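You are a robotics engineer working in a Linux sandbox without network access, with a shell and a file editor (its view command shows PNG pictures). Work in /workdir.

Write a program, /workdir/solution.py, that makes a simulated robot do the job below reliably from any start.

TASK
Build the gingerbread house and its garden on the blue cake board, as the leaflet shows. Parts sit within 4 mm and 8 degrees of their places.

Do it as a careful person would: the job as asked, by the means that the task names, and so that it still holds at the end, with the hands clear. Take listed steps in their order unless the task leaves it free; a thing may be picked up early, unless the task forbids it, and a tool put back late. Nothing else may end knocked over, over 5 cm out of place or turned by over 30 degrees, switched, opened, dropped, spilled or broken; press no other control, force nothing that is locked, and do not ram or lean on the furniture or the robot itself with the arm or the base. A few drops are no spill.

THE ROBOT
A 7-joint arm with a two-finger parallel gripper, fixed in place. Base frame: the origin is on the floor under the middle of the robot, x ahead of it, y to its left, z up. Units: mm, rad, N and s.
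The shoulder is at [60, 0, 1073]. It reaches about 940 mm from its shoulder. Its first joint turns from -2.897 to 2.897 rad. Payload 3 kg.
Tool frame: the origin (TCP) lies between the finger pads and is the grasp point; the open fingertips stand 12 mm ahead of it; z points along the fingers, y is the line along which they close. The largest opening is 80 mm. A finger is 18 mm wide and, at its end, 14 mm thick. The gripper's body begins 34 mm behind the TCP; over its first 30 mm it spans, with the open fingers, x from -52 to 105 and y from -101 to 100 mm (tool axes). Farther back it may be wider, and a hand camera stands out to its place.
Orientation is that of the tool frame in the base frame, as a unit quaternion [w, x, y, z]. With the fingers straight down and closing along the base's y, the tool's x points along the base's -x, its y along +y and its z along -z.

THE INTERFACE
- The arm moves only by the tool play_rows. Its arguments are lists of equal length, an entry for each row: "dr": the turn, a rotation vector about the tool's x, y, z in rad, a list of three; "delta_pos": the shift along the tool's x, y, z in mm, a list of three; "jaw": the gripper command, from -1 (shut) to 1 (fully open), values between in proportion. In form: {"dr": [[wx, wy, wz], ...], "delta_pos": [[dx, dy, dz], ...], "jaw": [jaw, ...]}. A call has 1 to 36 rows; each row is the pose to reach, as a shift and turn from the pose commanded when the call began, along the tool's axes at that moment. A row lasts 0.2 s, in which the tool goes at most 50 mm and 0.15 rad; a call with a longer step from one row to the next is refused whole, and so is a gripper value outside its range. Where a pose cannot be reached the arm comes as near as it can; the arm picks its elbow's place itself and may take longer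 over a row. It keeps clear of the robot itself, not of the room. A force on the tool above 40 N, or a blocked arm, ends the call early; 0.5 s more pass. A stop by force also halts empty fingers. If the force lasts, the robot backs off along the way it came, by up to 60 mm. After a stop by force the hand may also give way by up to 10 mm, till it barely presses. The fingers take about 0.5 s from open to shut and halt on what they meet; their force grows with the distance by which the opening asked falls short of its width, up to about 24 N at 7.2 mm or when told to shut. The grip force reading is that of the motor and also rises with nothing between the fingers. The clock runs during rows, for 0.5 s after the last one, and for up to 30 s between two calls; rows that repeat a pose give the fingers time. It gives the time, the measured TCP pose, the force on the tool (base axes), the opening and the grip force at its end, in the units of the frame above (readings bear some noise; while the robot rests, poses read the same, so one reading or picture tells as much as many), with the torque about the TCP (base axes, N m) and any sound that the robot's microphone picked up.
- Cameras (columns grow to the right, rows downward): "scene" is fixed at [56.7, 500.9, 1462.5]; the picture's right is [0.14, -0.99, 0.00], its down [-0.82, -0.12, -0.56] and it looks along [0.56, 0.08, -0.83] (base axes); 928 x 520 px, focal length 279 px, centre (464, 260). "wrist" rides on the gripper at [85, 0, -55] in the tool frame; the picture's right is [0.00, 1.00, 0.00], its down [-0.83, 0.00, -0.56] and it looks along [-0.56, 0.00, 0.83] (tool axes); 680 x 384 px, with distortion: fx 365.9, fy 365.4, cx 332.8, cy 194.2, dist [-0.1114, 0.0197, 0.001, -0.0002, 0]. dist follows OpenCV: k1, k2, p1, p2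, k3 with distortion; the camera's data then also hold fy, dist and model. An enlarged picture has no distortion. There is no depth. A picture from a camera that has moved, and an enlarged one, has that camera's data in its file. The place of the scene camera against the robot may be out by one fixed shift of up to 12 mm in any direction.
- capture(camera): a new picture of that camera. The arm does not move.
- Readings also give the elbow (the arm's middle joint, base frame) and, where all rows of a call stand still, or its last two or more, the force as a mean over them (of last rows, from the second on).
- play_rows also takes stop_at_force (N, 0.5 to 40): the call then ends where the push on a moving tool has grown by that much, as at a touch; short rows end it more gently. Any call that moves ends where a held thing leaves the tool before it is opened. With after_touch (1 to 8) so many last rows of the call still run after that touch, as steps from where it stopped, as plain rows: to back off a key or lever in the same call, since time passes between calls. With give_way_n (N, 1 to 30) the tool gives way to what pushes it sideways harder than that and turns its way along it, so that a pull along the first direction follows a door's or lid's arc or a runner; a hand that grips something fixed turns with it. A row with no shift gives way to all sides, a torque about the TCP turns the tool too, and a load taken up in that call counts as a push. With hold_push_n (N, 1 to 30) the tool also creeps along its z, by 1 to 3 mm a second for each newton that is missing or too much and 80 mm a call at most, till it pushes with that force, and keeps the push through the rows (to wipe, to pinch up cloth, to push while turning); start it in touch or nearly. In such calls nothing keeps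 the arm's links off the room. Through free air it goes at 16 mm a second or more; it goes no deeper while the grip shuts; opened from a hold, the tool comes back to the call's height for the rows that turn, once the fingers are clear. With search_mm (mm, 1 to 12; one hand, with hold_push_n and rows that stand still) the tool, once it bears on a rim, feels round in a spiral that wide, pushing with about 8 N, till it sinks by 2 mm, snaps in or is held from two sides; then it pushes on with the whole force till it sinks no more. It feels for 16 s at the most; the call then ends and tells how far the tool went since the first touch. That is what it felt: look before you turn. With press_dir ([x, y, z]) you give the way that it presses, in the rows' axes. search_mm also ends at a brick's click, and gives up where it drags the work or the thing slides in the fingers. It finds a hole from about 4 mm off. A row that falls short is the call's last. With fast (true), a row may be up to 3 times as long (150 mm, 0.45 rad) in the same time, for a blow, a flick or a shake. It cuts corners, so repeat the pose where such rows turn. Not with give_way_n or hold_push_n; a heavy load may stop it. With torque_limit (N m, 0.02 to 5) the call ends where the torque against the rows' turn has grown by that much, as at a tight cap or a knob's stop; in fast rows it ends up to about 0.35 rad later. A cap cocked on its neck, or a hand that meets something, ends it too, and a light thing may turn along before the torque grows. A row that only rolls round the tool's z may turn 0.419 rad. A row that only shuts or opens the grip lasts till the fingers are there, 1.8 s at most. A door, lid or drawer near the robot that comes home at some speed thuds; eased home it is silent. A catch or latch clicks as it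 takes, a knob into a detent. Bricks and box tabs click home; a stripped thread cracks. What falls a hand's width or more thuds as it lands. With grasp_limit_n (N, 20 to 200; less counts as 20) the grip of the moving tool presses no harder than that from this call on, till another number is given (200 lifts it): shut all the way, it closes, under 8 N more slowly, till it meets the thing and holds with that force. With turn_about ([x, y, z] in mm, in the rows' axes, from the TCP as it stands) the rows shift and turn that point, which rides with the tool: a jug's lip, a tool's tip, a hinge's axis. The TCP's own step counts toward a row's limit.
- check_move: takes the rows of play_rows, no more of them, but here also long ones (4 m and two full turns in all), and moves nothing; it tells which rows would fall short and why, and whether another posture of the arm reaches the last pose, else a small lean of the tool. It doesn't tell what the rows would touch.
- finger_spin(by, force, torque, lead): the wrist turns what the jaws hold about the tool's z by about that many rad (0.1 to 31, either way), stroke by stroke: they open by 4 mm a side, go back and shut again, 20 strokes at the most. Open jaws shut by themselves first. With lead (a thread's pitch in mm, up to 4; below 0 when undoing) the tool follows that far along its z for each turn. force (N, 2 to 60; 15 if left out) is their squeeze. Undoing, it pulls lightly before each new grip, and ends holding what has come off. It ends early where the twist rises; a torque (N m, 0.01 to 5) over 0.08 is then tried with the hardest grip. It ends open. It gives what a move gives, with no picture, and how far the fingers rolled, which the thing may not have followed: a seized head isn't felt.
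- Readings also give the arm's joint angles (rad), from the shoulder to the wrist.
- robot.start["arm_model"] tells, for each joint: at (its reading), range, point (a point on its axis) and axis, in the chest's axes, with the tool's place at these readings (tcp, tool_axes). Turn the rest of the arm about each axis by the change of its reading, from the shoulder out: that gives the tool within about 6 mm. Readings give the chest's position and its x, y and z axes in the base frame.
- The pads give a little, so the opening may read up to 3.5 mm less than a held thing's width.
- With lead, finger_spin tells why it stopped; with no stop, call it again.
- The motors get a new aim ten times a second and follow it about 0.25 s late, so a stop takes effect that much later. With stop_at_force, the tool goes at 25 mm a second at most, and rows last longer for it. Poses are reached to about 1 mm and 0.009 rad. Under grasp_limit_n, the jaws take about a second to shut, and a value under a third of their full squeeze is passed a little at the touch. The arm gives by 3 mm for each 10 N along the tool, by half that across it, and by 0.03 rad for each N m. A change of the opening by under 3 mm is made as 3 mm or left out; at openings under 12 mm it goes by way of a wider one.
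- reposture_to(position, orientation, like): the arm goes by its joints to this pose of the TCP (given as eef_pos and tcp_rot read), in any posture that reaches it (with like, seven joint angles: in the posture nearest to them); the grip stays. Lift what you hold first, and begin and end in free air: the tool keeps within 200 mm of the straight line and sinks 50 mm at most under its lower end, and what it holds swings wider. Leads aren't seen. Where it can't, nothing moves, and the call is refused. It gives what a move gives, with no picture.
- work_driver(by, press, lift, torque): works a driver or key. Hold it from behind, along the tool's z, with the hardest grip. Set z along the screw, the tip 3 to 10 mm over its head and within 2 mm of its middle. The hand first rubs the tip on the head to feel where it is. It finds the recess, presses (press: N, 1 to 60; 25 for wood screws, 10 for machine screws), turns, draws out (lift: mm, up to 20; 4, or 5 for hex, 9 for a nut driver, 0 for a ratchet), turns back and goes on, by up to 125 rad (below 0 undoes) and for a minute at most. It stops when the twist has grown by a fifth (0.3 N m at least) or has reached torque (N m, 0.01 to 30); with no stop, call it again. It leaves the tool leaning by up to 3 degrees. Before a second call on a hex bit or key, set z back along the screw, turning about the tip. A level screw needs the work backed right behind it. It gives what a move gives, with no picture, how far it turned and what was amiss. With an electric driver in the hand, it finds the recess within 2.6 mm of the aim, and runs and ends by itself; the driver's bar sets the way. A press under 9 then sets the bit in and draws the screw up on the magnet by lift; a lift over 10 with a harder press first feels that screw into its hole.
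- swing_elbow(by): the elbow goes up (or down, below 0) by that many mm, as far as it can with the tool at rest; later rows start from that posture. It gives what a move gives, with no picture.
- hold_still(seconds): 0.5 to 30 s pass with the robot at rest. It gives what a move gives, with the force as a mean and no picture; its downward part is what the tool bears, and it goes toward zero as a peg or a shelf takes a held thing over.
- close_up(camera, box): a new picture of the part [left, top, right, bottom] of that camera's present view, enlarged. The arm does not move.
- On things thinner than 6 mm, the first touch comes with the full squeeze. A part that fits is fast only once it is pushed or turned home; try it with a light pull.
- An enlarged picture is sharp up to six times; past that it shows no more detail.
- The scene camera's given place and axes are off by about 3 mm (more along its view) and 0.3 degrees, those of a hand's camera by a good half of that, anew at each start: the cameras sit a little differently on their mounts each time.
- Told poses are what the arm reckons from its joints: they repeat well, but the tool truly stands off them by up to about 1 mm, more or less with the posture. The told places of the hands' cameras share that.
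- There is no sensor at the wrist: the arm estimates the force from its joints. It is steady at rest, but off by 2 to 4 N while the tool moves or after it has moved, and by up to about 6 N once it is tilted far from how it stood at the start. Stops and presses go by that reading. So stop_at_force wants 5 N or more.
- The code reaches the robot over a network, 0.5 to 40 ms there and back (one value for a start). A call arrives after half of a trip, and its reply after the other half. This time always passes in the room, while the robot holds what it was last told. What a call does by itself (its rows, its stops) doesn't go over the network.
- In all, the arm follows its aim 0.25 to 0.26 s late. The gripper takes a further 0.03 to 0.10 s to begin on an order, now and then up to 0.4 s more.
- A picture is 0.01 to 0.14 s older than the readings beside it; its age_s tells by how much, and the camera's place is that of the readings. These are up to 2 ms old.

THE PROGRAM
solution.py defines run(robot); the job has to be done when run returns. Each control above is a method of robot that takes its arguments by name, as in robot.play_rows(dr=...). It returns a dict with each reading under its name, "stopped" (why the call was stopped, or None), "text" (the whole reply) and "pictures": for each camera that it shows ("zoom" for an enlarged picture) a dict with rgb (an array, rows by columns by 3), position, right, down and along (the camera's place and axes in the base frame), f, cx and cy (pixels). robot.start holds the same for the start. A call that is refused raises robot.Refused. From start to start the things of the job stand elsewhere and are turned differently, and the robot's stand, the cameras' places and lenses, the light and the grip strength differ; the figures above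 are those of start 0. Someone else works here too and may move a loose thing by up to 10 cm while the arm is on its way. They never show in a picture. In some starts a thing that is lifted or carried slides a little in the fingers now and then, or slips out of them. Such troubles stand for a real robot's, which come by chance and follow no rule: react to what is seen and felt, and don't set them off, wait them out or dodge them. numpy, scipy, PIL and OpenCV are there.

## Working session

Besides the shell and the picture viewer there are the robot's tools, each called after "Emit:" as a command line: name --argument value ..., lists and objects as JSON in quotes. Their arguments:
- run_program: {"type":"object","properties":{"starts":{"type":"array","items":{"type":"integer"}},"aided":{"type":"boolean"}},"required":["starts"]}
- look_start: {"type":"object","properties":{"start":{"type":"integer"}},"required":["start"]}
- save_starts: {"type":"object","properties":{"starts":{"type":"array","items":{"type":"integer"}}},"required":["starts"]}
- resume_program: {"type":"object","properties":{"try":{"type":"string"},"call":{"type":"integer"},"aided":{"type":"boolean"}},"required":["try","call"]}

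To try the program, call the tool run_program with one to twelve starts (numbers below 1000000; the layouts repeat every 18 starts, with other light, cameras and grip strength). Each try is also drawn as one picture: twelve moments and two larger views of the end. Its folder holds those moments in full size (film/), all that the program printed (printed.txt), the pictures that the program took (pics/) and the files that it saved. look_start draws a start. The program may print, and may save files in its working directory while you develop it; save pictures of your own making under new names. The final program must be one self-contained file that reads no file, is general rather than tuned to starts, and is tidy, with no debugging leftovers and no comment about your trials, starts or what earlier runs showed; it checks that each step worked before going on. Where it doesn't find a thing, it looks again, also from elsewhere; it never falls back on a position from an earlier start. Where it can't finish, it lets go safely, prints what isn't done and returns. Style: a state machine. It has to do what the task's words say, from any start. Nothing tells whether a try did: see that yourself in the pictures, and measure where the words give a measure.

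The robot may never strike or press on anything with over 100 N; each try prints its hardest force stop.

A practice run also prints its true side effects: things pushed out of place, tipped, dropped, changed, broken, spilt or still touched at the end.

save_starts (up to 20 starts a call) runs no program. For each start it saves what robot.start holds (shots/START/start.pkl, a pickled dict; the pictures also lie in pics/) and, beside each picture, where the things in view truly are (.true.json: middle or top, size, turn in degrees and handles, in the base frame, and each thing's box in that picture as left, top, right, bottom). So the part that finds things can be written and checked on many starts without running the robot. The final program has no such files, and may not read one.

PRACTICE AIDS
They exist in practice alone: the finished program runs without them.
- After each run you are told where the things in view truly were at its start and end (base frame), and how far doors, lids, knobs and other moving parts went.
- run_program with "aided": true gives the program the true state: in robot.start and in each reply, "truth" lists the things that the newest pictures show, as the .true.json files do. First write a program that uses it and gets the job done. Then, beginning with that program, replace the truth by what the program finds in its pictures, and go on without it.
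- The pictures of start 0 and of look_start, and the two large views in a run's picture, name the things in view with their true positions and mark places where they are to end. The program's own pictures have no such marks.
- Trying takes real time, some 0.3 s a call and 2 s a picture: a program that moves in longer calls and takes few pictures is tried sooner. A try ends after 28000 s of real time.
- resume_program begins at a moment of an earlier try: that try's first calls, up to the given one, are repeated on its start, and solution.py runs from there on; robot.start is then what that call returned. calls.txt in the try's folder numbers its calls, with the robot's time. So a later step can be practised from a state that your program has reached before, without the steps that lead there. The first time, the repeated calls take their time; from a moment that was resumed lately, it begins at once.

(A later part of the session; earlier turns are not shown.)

```bash
cd /workdir; cat src/d_arm.py src/e_plan.py
```

```text
# ------------------------------------------------------------------------------ the arm

SHOULDER = np.array([60.0, 0.0, 1073.0])
FULL_STRETCH = 716.0            # from the shoulder to the wrist
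CAMERA = pose((85, 0, -55), np.array([[0, -0.826, -0.564], [1, 0, 0], [0, -0.564, 0.826]]))
CAMERA_PITCH = rad(34.3)        # between the fingers and the camera's line of sight
PADS = pose((0, 0, 3))          # the middle of the pads
WHOLE = {'wrist': (0, 0, 680, 384), 'scene': (0, 0, 928, 520)}
MOST_ROWS = 30
PINCH = 0.65                    # how far under its width the jaws shut on a brittle thing


def pointing(yaw, tilt=0.0):
    """Fingers down with the camera looking toward yaw, then tilted toward where it looks."""
    return turned(Z, yaw) @ turned(Y, -tilt) @ pose(turn=np.diag([-1.0, 1.0, -1.0]))


def looking_at(target, yaw, pitch, distance):
    """The tool's pose from which the camera sees the target, pitch away from straight down."""
    T = pointing(yaw, pitch - CAMERA_PITCH)
    return shifted(T, target - apply(T @ CAMERA, Z * distance))


def bearing(point):
    return heading(point - SHOULDER)


def radius(point):
    return np.linalg.norm((point - SHOULDER)[:2])


def around_shoulder(angle, distance):
    """The point of the table at this bearing and radius."""
    return np.r_[SHOULDER[:2] + distance * np.array([np.cos(angle), np.sin(angle)]), RACK_TOP]


def easy_pose(angle):
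    """A pose high over the table at this bearing, with every joint well within its range."""
    return shifted(pointing(angle + np.pi / 4), around_shoulder(angle, 470) + Z * 270)


def raised(T, height, pull):
    """The pose T lifted to at least a height, and pulled toward the robot."""
    inward = -pull * unit((T[:3, 3] - SHOULDER) * [1, 1, 0])
    return shifted(T, inward + Z * max(height - T[2, 3], 0))


def posture(T):
    """With the elbow up: the wrist's distance from the shoulder, its bend, and its roll from mid-range."""
    x, z = T[:3, 0], T[:3, 2]
    line = T[:3, 3] - 207 * z - SHOULDER
    line -= 88 * unit(line - (line @ z) * z)
    stretch = np.linalg.norm(line)
    at_wrist = np.arccos(np.clip((393 ** 2 + stretch ** 2 - 327 ** 2) / (2 * 393 * stretch), -1, 1))
    pitch = np.arcsin(line[2] / stretch) - at_wrist - 0.21
    forearm = unit(line * [1, 1, 0]) * np.cos(pitch) + Z * np.sin(pitch)
    level, hinge = unit(np.cross(Z, line)), np.cross(forearm, z)
    side = np.sign(hinge @ level)
    hinge = side * hinge + 0.6 * level
    roll = np.arctan2(z @ np.cross(hinge, x), hinge @ x)
    return stretch, side * np.arccos(forearm @ z), wrapped(0.75 * np.pi + roll)


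def strain(T):
    """How awkward a pose is for the arm; infinite if it is out of the question."""
    stretch, bend, roll = posture(T)
    if stretch > FULL_STRETCH or bend < -0.55 or abs(roll) > 2.7:
        return np.inf
    return (max(stretch - 650, 0) / 25) ** 2 + (max(0.45 - bend, 0) / 0.35) ** 2 + (max(abs(roll) - 2, 0) / 0.35) ** 2


def sweep(A, B, stride, turn, eased=False):
    """Poses from A to B, a stride and a turn apart at most, the way round that the wrist allows."""
    def attitude(T):
        axis = np.cross(-Z, T[:3, 2])
        lean = unit(axis) * np.arctan2(np.linalg.norm(axis), -T[2, 2])
        return np.r_[T[:3, 3], lean, heading(-(pose(turn=-lean) @ T)[:3, 0])]

    start, change = attitude(A), attitude(B) - attitude(A)
    allowed = wrapped(bearing(B[:3, 3]) - bearing(A[:3, 3])) - (posture(B)[2] - posture(A)[2])
    change[6] = allowed + wrapped(change[6] - allowed) if gap(A, B)[1] > 0.3 else wrapped(change[6])
    count = max(np.linalg.norm(change[:3]) / stride, (np.linalg.norm(change[3:6]) + abs(change[6])) / turn, 1e-6)
    shares = np.linspace(0, 1, int(np.ceil(count * 1.5 + 1 if eased else count)) + 1)[1:]
    shares = shares ** 2 * (3 - 2 * shares) if eased else shares
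    return [pose(at[:3], at[3:6]) @ pointing(at[6]) for at in start + shares[:, None] * change]


class Arm:
    """Moves the tool, works the jaws and takes pictures."""

    def __init__(self, robot):
        self.robot = robot
        self.opening, self.pinching = 80.0, False
        self.hand = Body(hand_shape(80), np.eye(4))
        self.correction, self.gains = np.eye(4), np.ones(3)
        self._note(robot.start)
        self.commanded = self.T

    def _note(self, reply):
        self.width, self.grip_force, self.elbow = reply['width'], reply['grasp_force'], np.array(reply['elbow'])
        self.hand.T = pose(reply['eef_pos'], Rotation.from_quat(np.roll(reply['tcp_rot'], -1)).as_matrix())
        self.hand.shape = hand_shape(round(self.width))

    @property
    def T(self):
        return self.hand.T

    @property
    def holding(self):
        if self.pinching:
            return self.width > self.opening - 0.1
        return self.grip_force > 0.7 and self.width > self.opening + 0.3

    def _rows(self, poses):
        steps = np.array([twist(inverse(self.commanded) @ T) for T in poses])
        for before, turn in zip(steps[:, 3:], steps[1:, 3:]):
            turn[:] = min(turn, turn - 2 * np.pi * unit(turn), key=lambda way: np.linalg.norm(way - before))
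        return dict(delta_pos=steps[:, :3].tolist(), dr=steps[:, 3:].tolist(), jaw=[self.opening / 40 - 1] * len(poses))

    def _play(self, poses, **options):
        for some in np.array_split(np.array(poses), -(-len(poses) // MOST_ROWS)):
            reply = self.robot.play_rows(**self._rows(some), **options)
            self._note(reply)
            # The joints stick and slip, so one reading tells only roughly what is commanded.
            self.commanded = self.T if reply['stopped'] else between(some[-1], self.T, 0.4)
            if reply['stopped']:
                return False
        return True

    def _through(self, goals, *pace):
        return [T for A, B in zip([self.commanded, *goals], goals) for T in sweep(A, B, *pace)]

    def reaches(self, *goals):
        """Whether the arm can go through these poses in turn."""
        try:
            return 'would fall short' not in self.robot.check_move(**self._rows(self._through(goals, 400, 1.0)))
        except self.robot.Refused:
            return False

    def move(self, *goals):
        """Straight moves through free air; tells whether the arm arrived."""
        free = self._play(self._through(goals, 45, 0.14, True))
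        distance, angle = gap(self.T, goals[-1])
        return free and distance < 6 and angle < 0.05

    def reposture(self, goal):
        """Goes by the joints to an easy pose, with the elbow up; tells whether the arm arrived."""
        try:
            self._note(self.robot.reposture_to(
                position=goal[:3, 3].tolist(), like=[bearing(goal[:3, 3]), -0.2, 0, 2.4, 0, 0.9, -0.8],
                orientation=np.roll(Rotation.from_matrix(goal[:3, :3]).as_quat(), 1).tolist()))
        except self.robot.Refused:
            return False
        self.commanded = self.T
        return gap(self.T, goal)[0] < 10

    def settle(self, goal, point=(0, 0, 0)):
        """Goes to a pose close by, until a point that rides with the tool is well in its place."""
        for _ in range(4):
            miss = apply(goal, point) - apply(self.T, point)
            if np.linalg.norm(miss * [1, 1, 0.4]) < 0.55 and gap(self.T, goal)[1] < 0.009:
                break
            self.move(goal)

    def creep(self, shift, stride, force=6.0):
        """A slow straight shift that ends at a touch; tells whether it went all the way."""
        return self._play(sweep(self.commanded, shifted(self.commanded, shift), stride, 1), stop_at_force=force)

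    def jaws(self, opening):
        self.opening, self.pinching = float(np.clip(opening, 0, 80)), False
        self._play([self.commanded] * 3)

    def jaws_miss(self, opening):
        """Works the jaws, and tells by how much they stand wider than asked."""
        self.jaws(opening)
        return self.width - opening

    def trim_jaws(self, width):
        """Readies the empty jaws for a pinch at this width.

        They step by whole millimetres from where they stand, and only a long stroke changes the odd fraction."""
        for stroke in range(40):
            misses = [self.jaws_miss(width - PINCH + wider) for wider in (14, 10, 7, 3)]
            if np.abs(misses).max() < 0.35 and abs(np.mean(misses)) < 0.16:
                break
            self.jaws(4 + stroke * 2.7 % 7)

    def pinch(self, width):
        """Shuts trimmed jaws on a brittle thing by their least step, which ends a hair under its width."""
        if abs(self.jaws_miss(width - PINCH + 3)) < 0.38:
            self.jaws(width - 0.2)
            self.pinching = True

    def raise_elbow(self):
        """Brings the elbow back over the line to the wrist if it has strayed to the side."""
        wrist = apply(self.T, Z * -207)
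        if abs((self.elbow - SHOULDER) @ unit(np.cross(Z, wrist - SHOULDER))) > 45:
            self._note(self.robot.swing_elbow(by=100))

    def look(self, camera='wrist', box=None):
        """An undistorted picture of a part of the camera's view, by default of all."""
        reply = self.robot.close_up(camera=camera, box=[int(edge) for edge in box or WHOLE[camera]])
        picture, hand = reply['pictures']['zoom'], Body(self.hand.shape, self.T)
        return View(picture, hand, self.correction, self.gains) if camera == 'wrist' else View(picture, hand)

    def look_closer(self, body, whole, margin):
        """An enlarged picture of a body that the whole view shows, in a list; none if it would gain nothing."""
        pixels, depth = whole.project(apply(body.T, body.shape.wires))
        shown = whole.holds(pixels)
        if not shown.any():
            return []
        # The raw picture, in which the box is given, has a longer focal length at its middle.
        flat = (pixels[shown] - whole.middle) / whole.focal
        pixels = whole.middle + 366 * flat * (1 - 0.1 * np.minimum((flat ** 2).sum(1, keepdims=True), 1))
        low, high = pixels.min(0), pixels.max(0)
        share = max(((high - low + 2 * margin * 366 / depth[shown].min()) / whole.size).max(), 1 / 4)
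        if share > 0.8:
            return []
        size = np.array(WHOLE['wrist'][2:])
        corner = np.clip((low + high - share * size) / 2, 0, (1 - share) * size)
        return [self.look(box=[*corner, *(corner + share * size)])]


# ------------------------------------------------------------------------------ the plan

@dataclass(eq=False)
class Grip:
    pose: np.ndarray    # of the tool in the part's frame
    width: float
    cost: float
    squash: float       # to what share of its width the pads press the part
    span: float         # what the open jaws have to take in
    tipped: np.ndarray  # how the closing jaws tip the part, where the hand leans to reach it


@dataclass
class Kind:
    shape: Shape
    symmetry: int       # in how many turns about its z it looks the same
    grips: list
    squeeze: float      # by how much the jaws are asked to shut under its width
    face: tuple = (0, 1, 0)     # the side from which it is seen best
    rock: float = 0.003         # how far it may rock from pad to pad
    drop: float = 0.0           # how far over its seat it is let go
    squat: bool = False         # caught aslant on its socket's rim, it looks nearly as if it were seated

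    @property
    def brittle(self):
        return self.squeeze == PINCH


def grips(width, yaws, spots, tilts, cost=0.0, squash=1.0):
    """Grips with the middle of the pads at spots of a part, tilted by so many degrees."""
    return [Grip(pose(spot) @ pointing(yaw, rad(tilt)) @ inverse(PADS), width, cost + (tilt / 35) ** 2, squash,
                 width, np.eye(4)) for yaw, spot, tilt in itertools.product(yaws, spots, tilts)]


def leaning(upright, degrees, pivot):
    """Grips by the faces that reach farther: the hand leans, and the part tips about a height as the jaws shut."""
    return [replace(grip, cost=grip.cost + 2.5 + degrees / 8,
                    span=grip.width + 2 * rad(degrees) * (grip.pose[2, 3] - pivot + 12),
                    tipped=pose(Z * pivot, X * side * rad(degrees)) @ pose(Z * -pivot))
            for grip in upright for side in (-1, 1)]


BY_FACES, BY_EDGES, ALL_ROUND = (0, np.pi), (-np.pi / 2, np.pi / 2), np.arange(16) * np.pi / 8
SLIGHT, STEEP = (0, -12, 12, -24, 24), (0, -12, 12, -22, 22, -30, 30, -37, 37, -45, 45)


def gable():
    by_peak = grips(7, BY_FACES, [(0, 0, 84)], SLIGHT, squash=0.9)
    by_eave = grips(7, BY_FACES, [(-45, 0, 56), (45, 0, 56)], STEEP, 6, 0.9)
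    return Kind(gable_shape(), 2, by_peak + leaning(by_peak, 7, 4.5) + leaning(by_peak, 12, 4.5) + by_eave, 4.2)


def roof():
    def by_knob(height, tilts):
        return grips(28, BY_FACES, [(8.3, 0, height)], tilts, squash=0.945)

    holds = (by_knob(18, (0,)) + by_knob(20.5, STEEP[1:]) + leaning(by_knob(24, STEEP), 6, 20)
             + leaning(by_knob(26.5, STEEP), 10, 20) + grips(27, BY_EDGES, [(8.3, 0, 20.5)], STEEP, 3.5, 0.93))
    return Kind(roof_shape(), 1, holds, 2.7, face=(0, 0, 1))


def gumdrop(material):
    holds = grips(19.5, ALL_ROUND, [(0, 0, 18)], STEEP, squash=0.94)
    return Kind(gumdrop_shape(material), 16, holds, 4.2, face=(0, 0, 0), drop=2, squat=True)


def tree(shape):
    """Trees are too thin to be pinched by their faces, so they hang by the tips of a tier."""
    return Kind(shape, 2, grips(33.5, BY_EDGES, [(0, 0, 51)], STEEP), 2.5, rock=0.03)


KINDS = {
    'gable': gable(),
    'wall': Kind(wall_shape(), 2, grips(7, BY_FACES, [(0, 0, 42)], SLIGHT, squash=0.9), 4.2),
    'door': Kind(door_shape(), 2, grips(29.5, BY_EDGES, [(0, 0, 28)], STEEP)
                 + grips(29.5, BY_EDGES, [(0, -4, 33), (0, 4, 33)], STEEP, 1), 3.3),
    'roof': roof(),
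    'chimney': Kind(chimney_shape(), 2, grips(26, BY_FACES, [(0, 0, 32)], STEEP), 2.0),
    'dark tree': tree(dark_tree_shape()),
    'pale tree': tree(pale_tree_shape()),
    'orange gumdrop': gumdrop(ORANGE),
    'purple gumdrop': gumdrop(PURPLE),
    'yellow gumdrop': gumdrop(YELLOW),
    'fence': Kind(fence_shape(), 2, grips(60, BY_EDGES, [(0, 0, 23), (0, 0, 27)], SLIGHT), PINCH, drop=1),
    'candy stick': Kind(stick_shape(), 16, grips(12, ALL_ROUND, [(0, 0, 42)], SLIGHT), 3.2, face=(0, 0, 0)),
}


class Part(Body):
    def __init__(self, name, T=NOWHERE, carrier=None):
        self.name, self.kind = name, KINDS[name]
        super().__init__(self.kind.shape, T, carrier)


@dataclass
class Gate:
    """A stretch of the way into a seat on which a part may catch, as heights over the seat."""
    top: float
    passed: float
    swivel: float = 0.0     # the part goes through it turned by this much, to be narrower


@dataclass(eq=False)
class Seat:
    """A part's place on a base, and the way from which it comes in, in its own frame."""
    name: str
    base: Body
    pose: np.ndarray
    gates: list
    rim: bool = True        # whether the last gate is a socket with a level rim
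    way: tuple = (0, 0, 1)
    mate: 'Seat' = None     # the seat of the part that it slots into
    part: Part = None
    tries: int = 0

    @property
    def T(self):
        if self.mate:
            return self.base.T @ pose((*self.mate.part.local[:2, 3], 0), self.pose[:3, :3])
        return self.base.T @ self.pose

    def has(self, part):
        """Whether the part sits here, well within what the leaflet allows."""
        kind, local = part.kind, inverse(self.T) @ part.T
        spin = 0 if kind.symmetry > 2 else wrapped(heading(local[:3, 0]) * kind.symmetry) / kind.symmetry
        off = part.centre - apply(self.T, kind.shape.centre)
        return (part.name == self.name and np.linalg.norm(off) < 3.2 and not (kind.squat and off[2] > 0.9)
                and np.hypot(np.arccos(min(local[2, 2], 1)), spin) < rad(5.5))


def leaflet_steps(board):
    def seat(name, place, *gates, yaw=0.0, z=0.0, **more):
        return Seat(name, board, pose((*place, z), Z * yaw), list(gates), **more)

    across, sides = np.pi / 2, (-1, 1)
    pitch = np.arctan2(RIDGE[1] - EAVE[1], EAVE[0])
    on_slope = pose((EAVE[0], 0, EAVE[1]), Y * pitch) @ pose((-42.7, 0, 0))
    dark_trees = [seat('dark tree', place, Gate(10.5, 4.5), yaw=across) for place in TREES]
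    return [
        [seat('gable', (0, HOUSE_Y + side * 42.1), Gate(12.5, 3.5)) for side in sides],
        [seat('wall', (side * 51.75, HOUSE_Y), Gate(82, 52, rad(30)), Gate(12.5, 4.5), yaw=across) for side in sides],
        [seat('door', (0, DOOR_Y), Gate(9.5, 4.5))],
        [Seat('roof', board, pose(Y * HOUSE_Y, Z * yaw) @ on_slope, [Gate(10, 2.5)], rim=False, way=(-0.15, 0, 1))
         for yaw in (0, np.pi)],
        [seat('chimney', (0, HOUSE_Y), Gate(10, 2.5), z=99.3, rim=False)],
        dark_trees,
        [seat('pale tree', place, Gate(70, 65), Gate(35, 30), Gate(10.5, 4.5), rim=False, mate=mate)
         for place, mate in zip(TREES, dark_trees)],
        [seat(colour + ' gumdrop', place, Gate(7, 2.5), rim=False)
         for colour, place in zip(('orange', 'purple', 'yellow'), GUMDROPS)],
        [seat('fence', place, Gate(9.5, 4.5)) for place in FENCES],
        [seat('candy stick', place, Gate(15.5, 6)) for place in STICKS],
    ]


@dataclass
class Plan:
    part: Part
    seat: Seat
    grip: Grip
    turn: float         # of the part on its seat, one of those in which it looks the same
    pick_opening: float = 0.0
    place_opening: float = 0.0

    @property
    def depth(self):
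        """How far the fingertips reach down past the part's top."""
        return apply(self.part.T, self.part.shape.corners)[:, 2].max() - self.pick()[2, 3] + 15

    @property
    def way(self):
        return self.seat.T[:3, :3] @ self.seat.way

    @property
    def seated(self):
        return self.seat.T @ turned(Z, self.turn)

    def pick(self, height=0.0):
        return shifted(self.part.T @ self.grip.tipped @ self.grip.pose, Z * height)

    def over(self, height=0.0):
        """The part's pose at a height over the place where it is let go."""
        return shifted(self.seated, self.way * (self.part.kind.drop + height))

    def place(self, height=0.0):
        return self.over(height) @ self.grip.pose

    def hidden(self, height, bodies):
        """How much of the part the others hide from the camera at a height over its seat."""
        others = [body for body in bodies if body is not self.part]
        return hidden_share(Body(self.part.shape, self.over(height)), self.place(height), others)


def room_for_hand(T, way, width, obstacles):
    """The cost of bringing the open hand to a pose along a way, and the opening that suits best."""
    best = np.inf, 0
    for play, cost in ((7, 0), (4.5, 0.4), (3, 1.2)):
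        shape, least = hand_shape(round(width + 2 * play)), 8
        for height in (0, 12, 30, 60):
            if least > 1:
                least = clearance(Body(shape, shifted(T, way * height)), obstacles, least)
        if least > 1:
            best = min(best, (cost + ((8 - least) / 3.5) ** 2, width + 2 * play))
        if least == 8:
            break
    return best


def hidden_share(body, T, obstacles):
    """How much of a body the obstacles hide from the camera when the tool is at T."""
    origin = (T @ CAMERA)[:3, 3]
    sight = apply(body.T, body.shape.wires[::4]) - origin
    return np.mean(cast(obstacles, origin, unit(sight))[0] < np.linalg.norm(sight, axis=1))


def viewpoints(part, start, bodies, views):
    """Poses of the tool from which the camera sees a part's face unlike in the views, the best first."""
    others, face = [body for body in bodies if body is not part], part.T[:3, :3] @ part.kind.face

    def cost(T):
        sight = (T @ CAMERA)[:3, 2]
        edge_on = max(0.8 - abs(sight @ face), 0)
        alike = max([0] + [sight @ view.T[:3, 2] - 0.7 for view in views])
        return strain(T) + 5 * hidden_share(part, T, others) + 10 * edge_on + 40 * alike + 0.4 * gap(start, T)[1]

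    poses = [looking_at(part.centre, yaw, CAMERA_PITCH, distance) for yaw in ALL_ROUND for distance in (230, 300)]
    return sorted((T for T in poses if strain(T) < np.inf), key=cost)[:10]


def plans(parts, seats, bodies, held=None):
    """The ways to bring one of the parts to one of the seats, the best first; held is the grip, if it has one."""
    known = {}

    def remembered(function, T, *arguments):
        key = function, (np.round(T, 2) + 0).tobytes()
        if key not in known:
            known[key] = function(T, *arguments)
        return known[key]

    queue = []
    for part, seat in itertools.product(parts, seats):
        kind = part.kind
        turns = np.arange(kind.symmetry) * 2 * np.pi / kind.symmetry if part.name == seat.name else ()
        for turn, grip in itertools.product(turns, [held] if held else kind.grips):
            plan = Plan(part, seat, grip, turn, grip.width if held else 0)
            ends = [plan.place()] if held else [plan.place(), plan.pick()]
            if max(T[2, 2] for T in ends) < -0.55:
                cost = grip.cost + sum(remembered(strain, T) - 2 * np.log(-T[2, 2]) for T in ends)
                queue.append((cost + 3 * seat.tries, len(queue), plan))
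    heapq.heapify(queue)
    while queue and queue[0][0] < np.inf:
        cost, index, plan = heapq.heappop(queue)
        if plan.place_opening:
            yield plan
            continue
        obstacles = [body for body in bodies if body is not plan.part]
        if plan.pick_opening:
            extra, plan.place_opening = remembered(room_for_hand, plan.place(), plan.way, plan.grip.width, obstacles)
            if extra < np.inf:
                extra += 6 * plan.hidden(plan.seat.gates[-1].top + 3, bodies)
        else:
            extra, plan.pick_opening = remembered(room_for_hand, plan.pick(), Z, plan.grip.span, obstacles)
        heapq.heappush(queue, (cost + extra, index, plan))


def route(hand, load, goal, obstacles):
    """Waypoints to the goal: up, across and down, no higher than it takes; None if there is no room."""
    start, obstacles = hand.T, [body for body in obstacles if body is not load]
    riders = [(hand.shape, np.eye(4))] + ([(load.shape, load.local)] if load else [])

    def room(T, limit):
        return min(clearance(Body(shape, T @ local), obstacles, limit) for shape, local in riders)

    lowest = min(start[2, 3], goal[2, 3])
    ends = min(room(start, 10), room(goal, 10)) - 1.5
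    for pull, rise in sorted(itertools.product((0, 70, 140), range(0, 301, 30)), key=sum):
        first, last = raised(start, lowest + rise, pull), raised(goal, lowest + rise, pull)
        legs = (first, last, 20 if rise else ends + 1), (start, first, ends), (last, goal, ends)
        if all(room(T, least + 1) > least and posture(T)[0] < FULL_STRETCH
               for A, B, least in legs for T in sweep(A, B, 18, 0.15)):
            return [first, last, goal]
    return None
```

```bash
cd /workdir; cat src/f_table.py src/g_job.py
```

```text
# ------------------------------------------------------------------------------ the table

LOOSE_PARTS = ('roof', 'roof', 'chimney', 'orange gumdrop', 'purple gumdrop', 'yellow gumdrop')
RESTING_LEVELS = (TABLE_TOP + 2, RACK_TOP + 2, RACK_TOP + 12)
LOOSE_LEVELS = (TABLE_TOP + 1.3, TRAY_FLOOR + 1.1)  # from close by, every level looks a little high
SEEN = 0.42     # the support from which a fit is believed

# How far a body's pose may be off, as twists in its own frame.
FLAT = (8, 8, 0, 0, 0, 0.08)
SNUG = (1, 1, 0.2, 0.008, 0.003, 0.02)
SHIFTED = (4, 4, 2, 0.003, 0.003, 0.1)
FREE = (4, 4, 4, 0.1, 0.1, 0.1)


def levelled(T, height):
    return pose((*T[:2, 3], height), Z * heading(T[:3, 0]))


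def lying(shape, turn, level):
    """The pose at the origin in which a shape, so turned, rests on a level."""
    return pose((0, 0, level - apply(turn, shape.corners)[:, 2].min())) @ turn


class Table:
    """What stands on the table and where, as far as the pictures have shown it."""

    def __init__(self):
        self.board, self.leaflet = Body(board_shape()), Body(leaflet_shape())
        self.rack, self.tray = Body(rack_shape()), Body(tray_shape())
        self.levels = {self.board: BOARD_TOP, self.leaflet: TABLE_TOP, self.rack: RACK_TOP, self.tray: TABLE_TOP}
        self.slots = [Seat(name, self.rack, pose((x, y, 0)), [Gate(11, 4.5)])
                      for name, (_, _, places) in RACK_SLOTS.items() for x, y in places]
        self.parts = [Part(slot.name, slot.T, self.rack) for slot in self.slots] + [Part(name) for name in LOOSE_PARTS]
        self.bodies = [TABLE, *self.levels, *self.parts]

    def riders(self, body):
        return [part for part in self.parts if part.carrier is body]

    def others(self, body):
        return [other for other in self.bodies if other is not body]

    def under(self, point):
        """The board or the rack, if the point is over one of them."""
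        bases = [self.board, self.rack]
        return [*bases, None][cast(bases, point + Z * 50, -Z[None])[1][0]]

    def free_to_lift(self, part):
        above = [other for other in self.parts if other is not part]
        return all(clearance(Body(part.shape, shifted(part.T, Z * height)), above, 1) > -2 for height in (8, 20))

    def parking(self, part):
        """Free places where a part can stand for a while: slots of the rack, or the tray's floor."""
        spots = [pose((x, y, 4), Z * yaw) for x in (-55, -30, 30, 55) for y in (-100, -70, -35, 0, 35, 70, 100)
                 for yaw in ALL_ROUND[::4] if yaw < 2 * np.pi / part.kind.symmetry]
        seats = [slot for slot in self.slots if slot.name == part.name] or [
            Seat(part.name, TABLE, inverse(TABLE.T) @ self.tray.T @ spot, [Gate(10, 2)], rim=False)
            for spot in spots if (np.abs(apply(spot, part.shape.corners)[:, :2]) < (99, 143)).all()]
        others = [other for other in self.parts if other is not part]
        free = [seat for seat in seats if seat.T[2, 3] > 0 and clearance(Body(part.shape, seat.T), others, 13) > 12]
        return sorted(free, key=lambda seat: abs(radius(seat.T[:3, 3]) - 550))

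    def locate(self, body, views, middle, within):
        """Searches the views for an upright body within a distance of a point; tells whether it is there."""
        group = [body, *self.riders(body)]
        known = [other for other in self.bodies if other not in group]
        rest, turn = pose((0, 0, self.levels.get(body, TABLE_TOP + 2))), np.pi
        if body is self.leaflet:
            rest, turn = rest @ turned(Z, bearing(middle) - np.pi / 2), 0.7
        spread = FLAT if body in self.levels else (5, 5, 2, 0, 0, 0.1)
        found = [(0, body.T)]
        for merit, body.T in search(group, [rest], views, known, middle, within, turn):
            support = fit(body, views, known, spread, np.clip(body.shape.radius / 7, 6, 20), group[1:])
            if support > SEEN:
                found.append((support * merit, body.T))
        body.T = max(found, key=lambda pair: pair[0])[1]
        return len(found) > 1

    def sightings(self, part, views, middle, within):
        """Poses in which a part may stand or lie within a distance of a point."""
        found = []
        for angles in ((0,), (np.pi / 2, np.pi)):
            rests = [lying(part.shape, turned(X, angle), level) for angle in angles for level in RESTING_LEVELS]
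            found += [T for _, T in search([part], rests, views, self.others(part), middle, within, wanted=3)]
        return found

    def identify(self, part, views, guesses):
        """Puts a part where the views bear out one of the guesses best; tells whether they bear out any.

        A pose that keeps to its guess, and one that is upright, get the benefit of the doubt."""
        found = [(SEEN, part.T)]
        fits = ((FREE, 7, 0.04),) if part.kind.squat else ((SNUG, 3, 0.07), (SHIFTED, 7, 0.04), (FREE, 9, 0))
        for guess in guesses:
            for spread, reach, credit in fits:
                part.T = guess
                support = fit(part, views, self.bodies, spread, reach)
                found.append((support + credit - 0.06 * (part.T[2, 2] < 0.7), part.T))
        support, T = max(found, key=lambda pair: pair[0])
        part.put(T, self.under(apply(T, part.shape.centre)))
        return support > SEEN

    def follow(self, body, views, reach=4):
        """Refits the board, the rack or the tray; tells whether it is where it was taken to be."""
        before = body.T = levelled(body.T, self.levels[body])
        spread = (reach / 2, reach / 2, 0.5, 0.001, 0.001, reach / 300)
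        if fit(body, views, self.bodies, spread, reach, self.riders(body)) < SEEN:
            body.T = before
            return False
        return True

    def refit(self, part, views, spread, reach):
        """Refits a part; tells whether it is where it was taken to be."""
        before = part.T
        if fit(part, views, self.bodies, spread, reach) < SEEN:
            part.T = before
            return False
        return True

    def refit_loose(self, part, views):
        """Refits a loose part, which stands level unless it rests on a rim."""
        if not self.refit(part, views, (3, 3, 2, 0.06, 0.06, 0.08), 6):
            return False
        free = part.T
        part.T = levelled(free, min(LOOSE_LEVELS, key=lambda level: abs(level - free[2, 3])))
        distance, angle = gap(part.T, free)
        if distance > 3 or angle > 0.07 or not self.refit(part, views, (1, 1, 0.5, 0.003, 0.003, 0.04), 3):
            part.T = free
        return True

    def refit_held(self, part, squash, views, pads):
        """Refits the part in the fingers if it has clearly slid or swung between the pads."""
        shape = part.shape.squashed(inverse(part.T) @ pads, squash)

        def attempt(slide, spread):
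            body = Body(shape, shifted(part.T, -Z * slide))
            return fit(body, views, self.others(part), spread, 4, frame=pads), body.T

        as_held, _ = attempt(0, (0.05, 0.1, 0.05, 0.0005, 0.0005, 0.0005))
        swung = (0.5, 0.25, 1.5, part.kind.rock, 0.03, 0.004)
        support, T = max((attempt(slide, swung) for slide in (0, -4, 4, 8, 12)),
                         key=lambda found: found[0] - 0.004 * gap(part.T, found[1])[0])
        if support > max(as_held + 0.06, 0.6):
            part.T = T

# ------------------------------------------------------------------------------ the job

HOVER = 70.0        # over a grip, for the look before and after
MOST_TRIES = 6      # for each seat
# Where a part that catches is tried next: along the camera's view, in which it is seen least well, and across.
NUDGES = [(0, 0), (0, 0), (-1.4, 0), (1.4, 0), (0, 1), (0, -1), (-2.6, 0), (2.6, 0),
          (-1.2, 1.4), (1.2, -1.4), (-1.2, -1.4), (1.2, 1.4)]


class Job:
    """The state machine: each state is a method that returns the next one."""

    def __init__(self, robot):
        self.arm, self.table = Arm(robot), Table()
        self.steps = leaflet_steps(self.table.board)
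        self.plan = None
        self.views = []         # pictures that the next state goes on with
        self.guesses = []       # where a part that went missing may be
        self.gates = []         # those that the part in the hand has still to pass
        self.attempts = 0       # at the first of them
        self.board_searches = 0

    def run(self):
        state = self.find_board
        while state:
            state = state()

    # -- helpers

    @property
    def seats(self):
        return [seat for step in self.steps for seat in step]

    @property
    def open_seats(self):
        """The free seats of the first step that is not done."""
        return next(filter(None, ([seat for seat in step if not seat.part] for step in self.steps)), [])

    @property
    def load(self):
        return next(iter(self.table.riders(self.arm.hand)), None)

    def follow_route(self, goal):
        path = route(self.arm.hand, self.load, goal, self.table.bodies)
        if not (path and self.arm.reaches(*path) and self.arm.move(*path)):
            return False
        self.arm.raise_elbow()
        return True

    def travel(self, goal):
        """Goes to a pose round everything that is known; tells whether it arrived.

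        Where the joints do not allow that, it goes by way of an easy pose."""
        if self.follow_route(goal):
            return True
        if self.load and not self.arm.holding:
            return False
        stop = easy_pose(bearing(self.arm.T[:3, 3]))
        if not self.arm.reaches(stop):
            return self.unwind(stop) and self.follow_route(goal)
        return self.arm.reaches(stop, goal) and self.follow_route(stop) and self.follow_route(goal)

    def unwind(self, goal):
        """Frees a wrist that has flipped over: up into free air, and from there by the joints."""
        stops = [raised(self.arm.T, height, pull) for height in (1020, 980, 940) for pull in (0, 80, 160)]
        return any(map(self.follow_route, stops)) and self.arm.reposture(goal)

    def view_of(self, target, swing=0.0, pitch=0.35, distance=440):
        """A picture of a point in a list, if need be from nearer the robot; it is empty if the arm cannot get there."""
        for ease in (0, 0.25, 0.5):
            if self.travel(looking_at(target, bearing(target) + swing * (1 - ease), pitch + ease, distance)):
                return [self.arm.look()]
        return []

    def look_at(self, body, margin=8):
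        """The whole view from where the hand is, and an enlarged one of a body."""
        whole = self.arm.look()
        return [whole, *self.arm.look_closer(body, whole, margin)]

    def first_workable(self, candidates):
        for plan in itertools.islice(candidates, 60):
            fetch = [] if self.load else [plan.pick(HOVER), plan.pick(), plan.pick(HOVER)]
            if self.arm.reaches(easy_pose(bearing(plan.part.centre)), *fetch, plan.place(HOVER), plan.place()):
                return plan
        return None

    def detours(self, parts, seats):
        """Plans that park a part where it can be taken anew with a grip that suits its seat."""
        for part in parts:
            for place in self.table.parking(part):
                parked = Part(part.name, place.T)
                if not place.has(part) and self.first_workable(plans([parked], seats, self.table.others(part))):
                    yield from itertools.islice(plans([part], [place], self.table.bodies), 12)

    # -- states that find things

    def find_board(self):
        arm, table = self.arm, self.table
        self.board_searches += 1
        table.locate(table.board, [arm.look('scene')], SHOULDER, 1200)
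        arm.move(shifted(arm.T, Z * max(1100 - arm.T[2, 3], 0)))
        guesses = [table.board.centre] * table.board.found
        guesses += [around_shoulder(angle, 580) for angle in bearing(arm.T[:3, 3]) + np.arange(0, -3, -0.6)]
        for guess in guesses:
            self.views = self.view_of(guess)
            if self.views and table.locate(table.board, self.views, guess, 600):
                arm.gains = arm.gains * white_balance(table.board, self.views)
                self.views[0].adjust(arm.correction, arm.gains)
                return self.find_leaflet
        return self.finish

    def find_leaflet(self):
        table, middle = self.table, self.table.board.centre
        behind = around_shoulder(bearing(middle), radius(middle) + 220) + Z * 130
        for swing in (0, 0.4, -0.4):
            if table.locate(table.leaflet, self.views + self.view_of(behind, swing, 1.0, 480), middle, 450):
                break
        return self.calibrate_camera

    def calibrate_camera(self):
        arm, table = self.arm, self.table
        close = [view for swing, pitch in ((1.1, 0.6), (0, 0.1), (-1.1, 0.6))
                 for view in self.view_of(table.board.centre, swing, pitch, 260)]
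        if fit(table.board, self.views + close, table.bodies, FLAT, 10) < 0.6 * SEEN:
            return self.find_board if self.board_searches < 3 else self.finish
        arm.correction = calibrate(table.board, self.views + close, table.bodies)
        return self.survey

    def survey(self):
        """Looks to both sides of the board for whatever has not been found."""
        table, middle = self.table, self.table.board.centre
        for swing, farther in ((0.6, 0), (0.9, 0), (0.4, 150), (0.3, -150)):
            missing = [body for body in (table.rack, *table.riders(None), table.tray) if not body.found]
            if not missing:
                break
            for side in (-1, 1):
                self.views += self.view_of(around_shoulder(bearing(middle) + side * swing, radius(middle) + farther))
            for body in missing:
                if self.plan and body in table.parts:
                    guesses = [seat.T for seat in table.parking(body) if seat.base is table.rack]
                    table.identify(body, self.views, guesses + table.sightings(body, self.views, middle, 600))
                else:
                    table.locate(body, self.views, middle, 600)
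        return self.choose

    def seek(self):
        """Looks from three sides for a part that is not where it was taken to be."""
        table, part = self.table, self.plan.part
        middle = np.r_[part.centre[:2], RACK_TOP + 20]
        views = [view for swing in (0, 1.1, -1.1) for view in self.view_of(middle, swing, 0.5, 330)]
        for body in (table.board, table.rack, table.tray):
            if np.linalg.norm(body.centre - middle) < 220 and not table.follow(body, views, 6):
                table.locate(body, views, body.centre, 350)
        guesses = [part.T, *self.guesses, *table.sightings(part, views, middle, 220)]
        if table.identify(part, views, guesses):
            return self.examine
        part.put(NOWHERE, None)
        self.guesses = []
        return self.choose

    def examine(self):
        """Looks closely at how the part that was sought stands or lies."""
        table, part = self.table, self.plan.part
        middle, views = part.centre, []
        for swing in (-0.9, 0.9):
            for whole in self.view_of(middle, swing, 0.65, 260):
                views += self.arm.look_closer(part, whole, 20) or [whole]
        guesses = [part.T, *(T for T in self.guesses if gap(T, part.T)[0] < 40)]
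        table.identify(part, views, guesses + table.sightings(part, views, middle, part.shape.radius + 30))
        for seat in self.open_seats:
            if seat.has(part):
                seat.part = part
        self.guesses = []
        return self.choose

    # -- states that fetch a part

    def choose(self):
        table, seats = self.table, [seat for seat in self.open_seats if seat.tries < MOST_TRIES]
        if not seats:
            return self.finish
        used = [seat.part for seat in self.seats]
        parts = [part for part in table.parts if part not in used and part.name in [seat.name for seat in seats]]
        ready = [part for part in parts if part.found and table.free_to_lift(part)]
        plan = self.first_workable(plans(ready, seats, table.bodies)) or self.first_workable(self.detours(ready, seats))
        if plan:
            self.plan = plan
            (plan.seat if plan.seat in seats else seats[0]).tries += 1
            return self.approach
        if all(part.found for part in parts):
            return self.finish
        for seat in seats:
            seat.tries += MOST_TRIES // 2
        self.views = []
        return self.survey

    def approach(self):
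        arm, table, plan, part = self.arm, self.table, self.plan, self.plan.part
        if part.kind.brittle:
            arm.trim_jaws(plan.grip.width)
        arm.jaws(plan.pick_opening)
        if not self.travel(plan.pick(HOVER)):
            return self.choose
        expected, self.views = part.T, self.look_at(part)
        if part.carrier:
            seen = table.follow(part.carrier, self.views, 6) and table.refit(part, self.views, SNUG, 3)
        else:
            seen = table.refit_loose(part, self.views)
        if not seen:
            return self.seek
        return self.grasp if gap(part.T, expected)[0] < 8 else self.choose

    def grasp(self):
        arm, table, plan, part = self.arm, self.table, self.plan, self.plan.part
        height = plan.depth + 8
        arm.move(plan.pick(height))
        views = self.look_at(part)
        if not table.refit(part, views, np.multiply(SNUG, 0.6), 2.5):
            return self.seek
        arm.settle(plan.pick(height))
        if arm.creep(-Z * height, 3):
            arm.settle(plan.pick())
            if part.kind.brittle:
                arm.pinch(plan.grip.width)
            else:
                arm.jaws(plan.grip.width + 3)
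                arm.jaws(plan.grip.width - part.kind.squeeze)
            if arm.holding and arm.width < plan.grip.width + 2.4:
                self.guesses = [part.T]
                # The pads centre and square the part; its other errors stay.
                error = twist(inverse(plan.pick()) @ arm.T) * [1, 0, 1, 0, 1, 0]
                part.put(arm.T @ inverse(plan.grip.pose @ pose(error[:3], error[3:])), arm.hand)
                return self.lift
            arm.jaws(plan.pick_opening)
        arm.creep(Z * height, 4, 8)
        return self.seek

    def lift(self):
        arm = self.arm
        for height, stride in ((16, 3), (25, 5)):
            arm.creep(Z * height, stride, 10)
            if not arm.holding:
                return self.lost
        return self.carry

    def lost(self):
        """The part has slipped out of the fingers."""
        arm, plan, part = self.arm, self.plan, self.plan.part
        self.guesses.append(plan.seated)
        fallen = shifted(part.T, Z * (RACK_TOP - part.T[2, 3]))
        part.put(min(fallen, *self.guesses, key=lambda T: gap(T, fallen)[0] + 30 * (T is fallen)), None)
        arm.jaws(plan.pick_opening)
        arm.creep(Z * 50, 5, 10)
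        return self.seek

    # -- states that set a part in

    def target(self, height, aside=0.0, swivel=0.0):
        """The tool's pose that holds the part at a height over its seat."""
        return self.plan.over(height) @ pose(Y * aside, Z * swivel) @ inverse(self.load.local)

    def height(self):
        """How high the part in the hand is over its seat."""
        return (inverse(self.plan.over()) @ self.load.T)[2, 3]

    def go_to_height(self, height):
        if abs(height - self.height()) > 1:
            self.arm.creep(self.plan.way * (height - self.height()), 4, 9)

    def lookout(self):
        """The height from which the part in the hand and its seat are first looked at."""
        heights = self.plan.seat.gates[0].top + np.arange(25, 101, 15)
        return next((height for height in heights if self.plan.hidden(height, self.table.bodies) < 0.25), heights[0])

    def easiest(self, *poses):
        """Of poses of the tool, the one that suits the arm best and leaves the hand the most room."""
        obstacles = self.table.others(self.load)
        return min(poses, key=lambda T: strain(T) - clearance(Body(self.arm.hand.shape, T), obstacles, 10))

    def entry(self, height, nudge):
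        """The target for the next gate, turned as that asks, the way that is nearest."""
        poses = [self.target(height, swivel=side * self.gates[0].swivel) for side in (-1, 1)]
        nearest = min(poses, key=lambda T: gap(T, self.arm.T)[1])
        return shifted(nearest, spun(np.r_[nudge, 0.0], heading(-nearest[:3, 0])))

    def watch(self):
        """Refits the part in the hand and its seat to fresh pictures; tells whether the seat's base was seen."""
        arm, table, part, seat = self.arm, self.table, self.load, self.plan.seat
        views = self.look_at(part, 14)
        table.refit_held(part, self.plan.grip.squash, views, arm.T @ PADS)
        seen = seat.base is TABLE or table.follow(seat.base, views[:1])
        if seat.mate:
            table.refit(seat.mate.part, views, (0.3, 0.5, 0.1, 0.003, 0.002, 0.005), 2.5)
        return seen

    def sound(self):
        """Sets the part down on its socket's rim, to square it and to feel how far it hangs from the fingers."""
        rim, part = self.gates[0].top, self.load
        self.go_to_height(rim + 16)
        self.arm.settle(self.easiest(self.target(rim + 16, 5), self.target(rim + 16, -5)))
        if not self.arm.creep(self.plan.way * -20, 1.5, 7):
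            part.T = shifted(part.T, Z * (rim + 0.5 - self.height()))
        self.go_to_height(rim + 5)

    def carry(self):
        table, seat = self.table, self.plan.seat
        self.gates, self.attempts = list(seat.gates), 0
        for looked_again in (False, True):
            height, swivel = self.lookout(), self.gates[0].swivel
            arrived = self.travel(self.easiest(self.target(height, swivel=swivel), self.target(height, swivel=-swivel)))
            if not self.arm.holding:
                return self.lost
            if not arrived:
                return self.put_back
            if self.watch() or looked_again:
                break
            views = self.view_of(seat.base.centre) + self.view_of(seat.base.centre, 0.8)
            if not (table.follow(seat.base, views, 8) or table.locate(seat.base, views, seat.base.centre, 350)):
                return self.put_back
        return self.insert

    def insert(self):
        arm, plan, gate = self.arm, self.plan, self.gates[0]
        self.go_to_height(gate.top + 3)
        self.watch()
        self.go_to_height(gate.top + 3)
        arm.settle(self.entry(gate.top + 3, NUDGES[self.attempts]), self.load.local[:3, 3])
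        goal = gate.passed - 2.5 if self.gates[1:] else 0 if plan.part.kind.drop else -2
        arm.creep(plan.way * (goal - self.height()), 1.5, 9)
        if not arm.holding:
            return self.lost
        self.watch()
        if self.height() > gate.passed:
            return self.back_off
        self.gates, self.attempts = self.gates[1:], 0
        if not self.gates:
            return self.release
        arm.settle(self.target(self.height()))
        return self.insert

    def back_off(self):
        """The part has stopped short: it has caught on something, or hangs lower than it was taken to."""
        seat = self.plan.seat
        self.attempts += 1
        if self.attempts == len(NUDGES):
            self.go_to_height(seat.gates[0].top + 15)
            return self.put_back
        if seat.rim and not self.gates[1:] and self.attempts % 4 == 1 and not self.load.kind.brittle:
            self.sound()
        if self.gates[0] is seat.gates[0]:
            self.go_to_height(self.lookout())
            self.watch()
        return self.insert if self.arm.holding else self.lost

    def put_back(self):
        """Finds a place to park the part in the hand."""
        table, plan = self.table, self.plan
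        if not self.arm.holding:
            return self.lost
        if plan.seat not in self.seats:
            return self.set_down
        parking = self.first_workable(plans([plan.part], table.parking(plan.part), table.bodies, plan.grip))
        if not parking:
            return self.set_down
        self.plan = parking
        return self.carry

    def set_down(self):
        """Lowers the part until it rests on whatever is under it, and lets go."""
        arm, plan, part = self.arm, self.plan, self.plan.part
        arm.creep(Z * (TABLE_TOP - 3 - apply(part.T, part.shape.corners)[:, 2].min()), 4, 7)
        arm.jaws(plan.grip.width + 9)
        part.put(part.T, None)
        arm.creep(Z * (plan.depth + 12), 4, 8)
        return self.seek

    def release(self):
        arm, plan = self.arm, self.plan
        arm.jaws(plan.place_opening)
        plan.part.put(plan.seated, None if plan.seat.base is TABLE else plan.seat.base)
        self.guesses = []
        arm.creep(plan.way * (plan.depth + 12), 4, 8)
        return self.check

    def check(self):
        """Looks from two sides whether the part sits in its place now that it is let go."""
        arm, table, plan, part = self.arm, self.table, self.plan, self.plan.part
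        views = []
        for _ in range(2):
            if any(map(self.travel, viewpoints(part, arm.T, table.bodies, views))):
                views += self.look_at(part)
        if part.carrier:
            table.follow(part.carrier, views)
        if table.identify(part, views, [plan.seated]) and plan.seat.has(part):
            plan.seat.part = part
            return self.choose
        self.guesses = [plan.seated]
        return self.seek

    def finish(self):
        self.travel(easy_pose(bearing(self.arm.T[:3, 3])))
        undone = [seat.name for seat in self.seats if not seat.part]
        print('Not done: ' + ', '.join(undone) if undone else 'The house and its garden are built.')


def run(robot):
    Job(robot).run()
```

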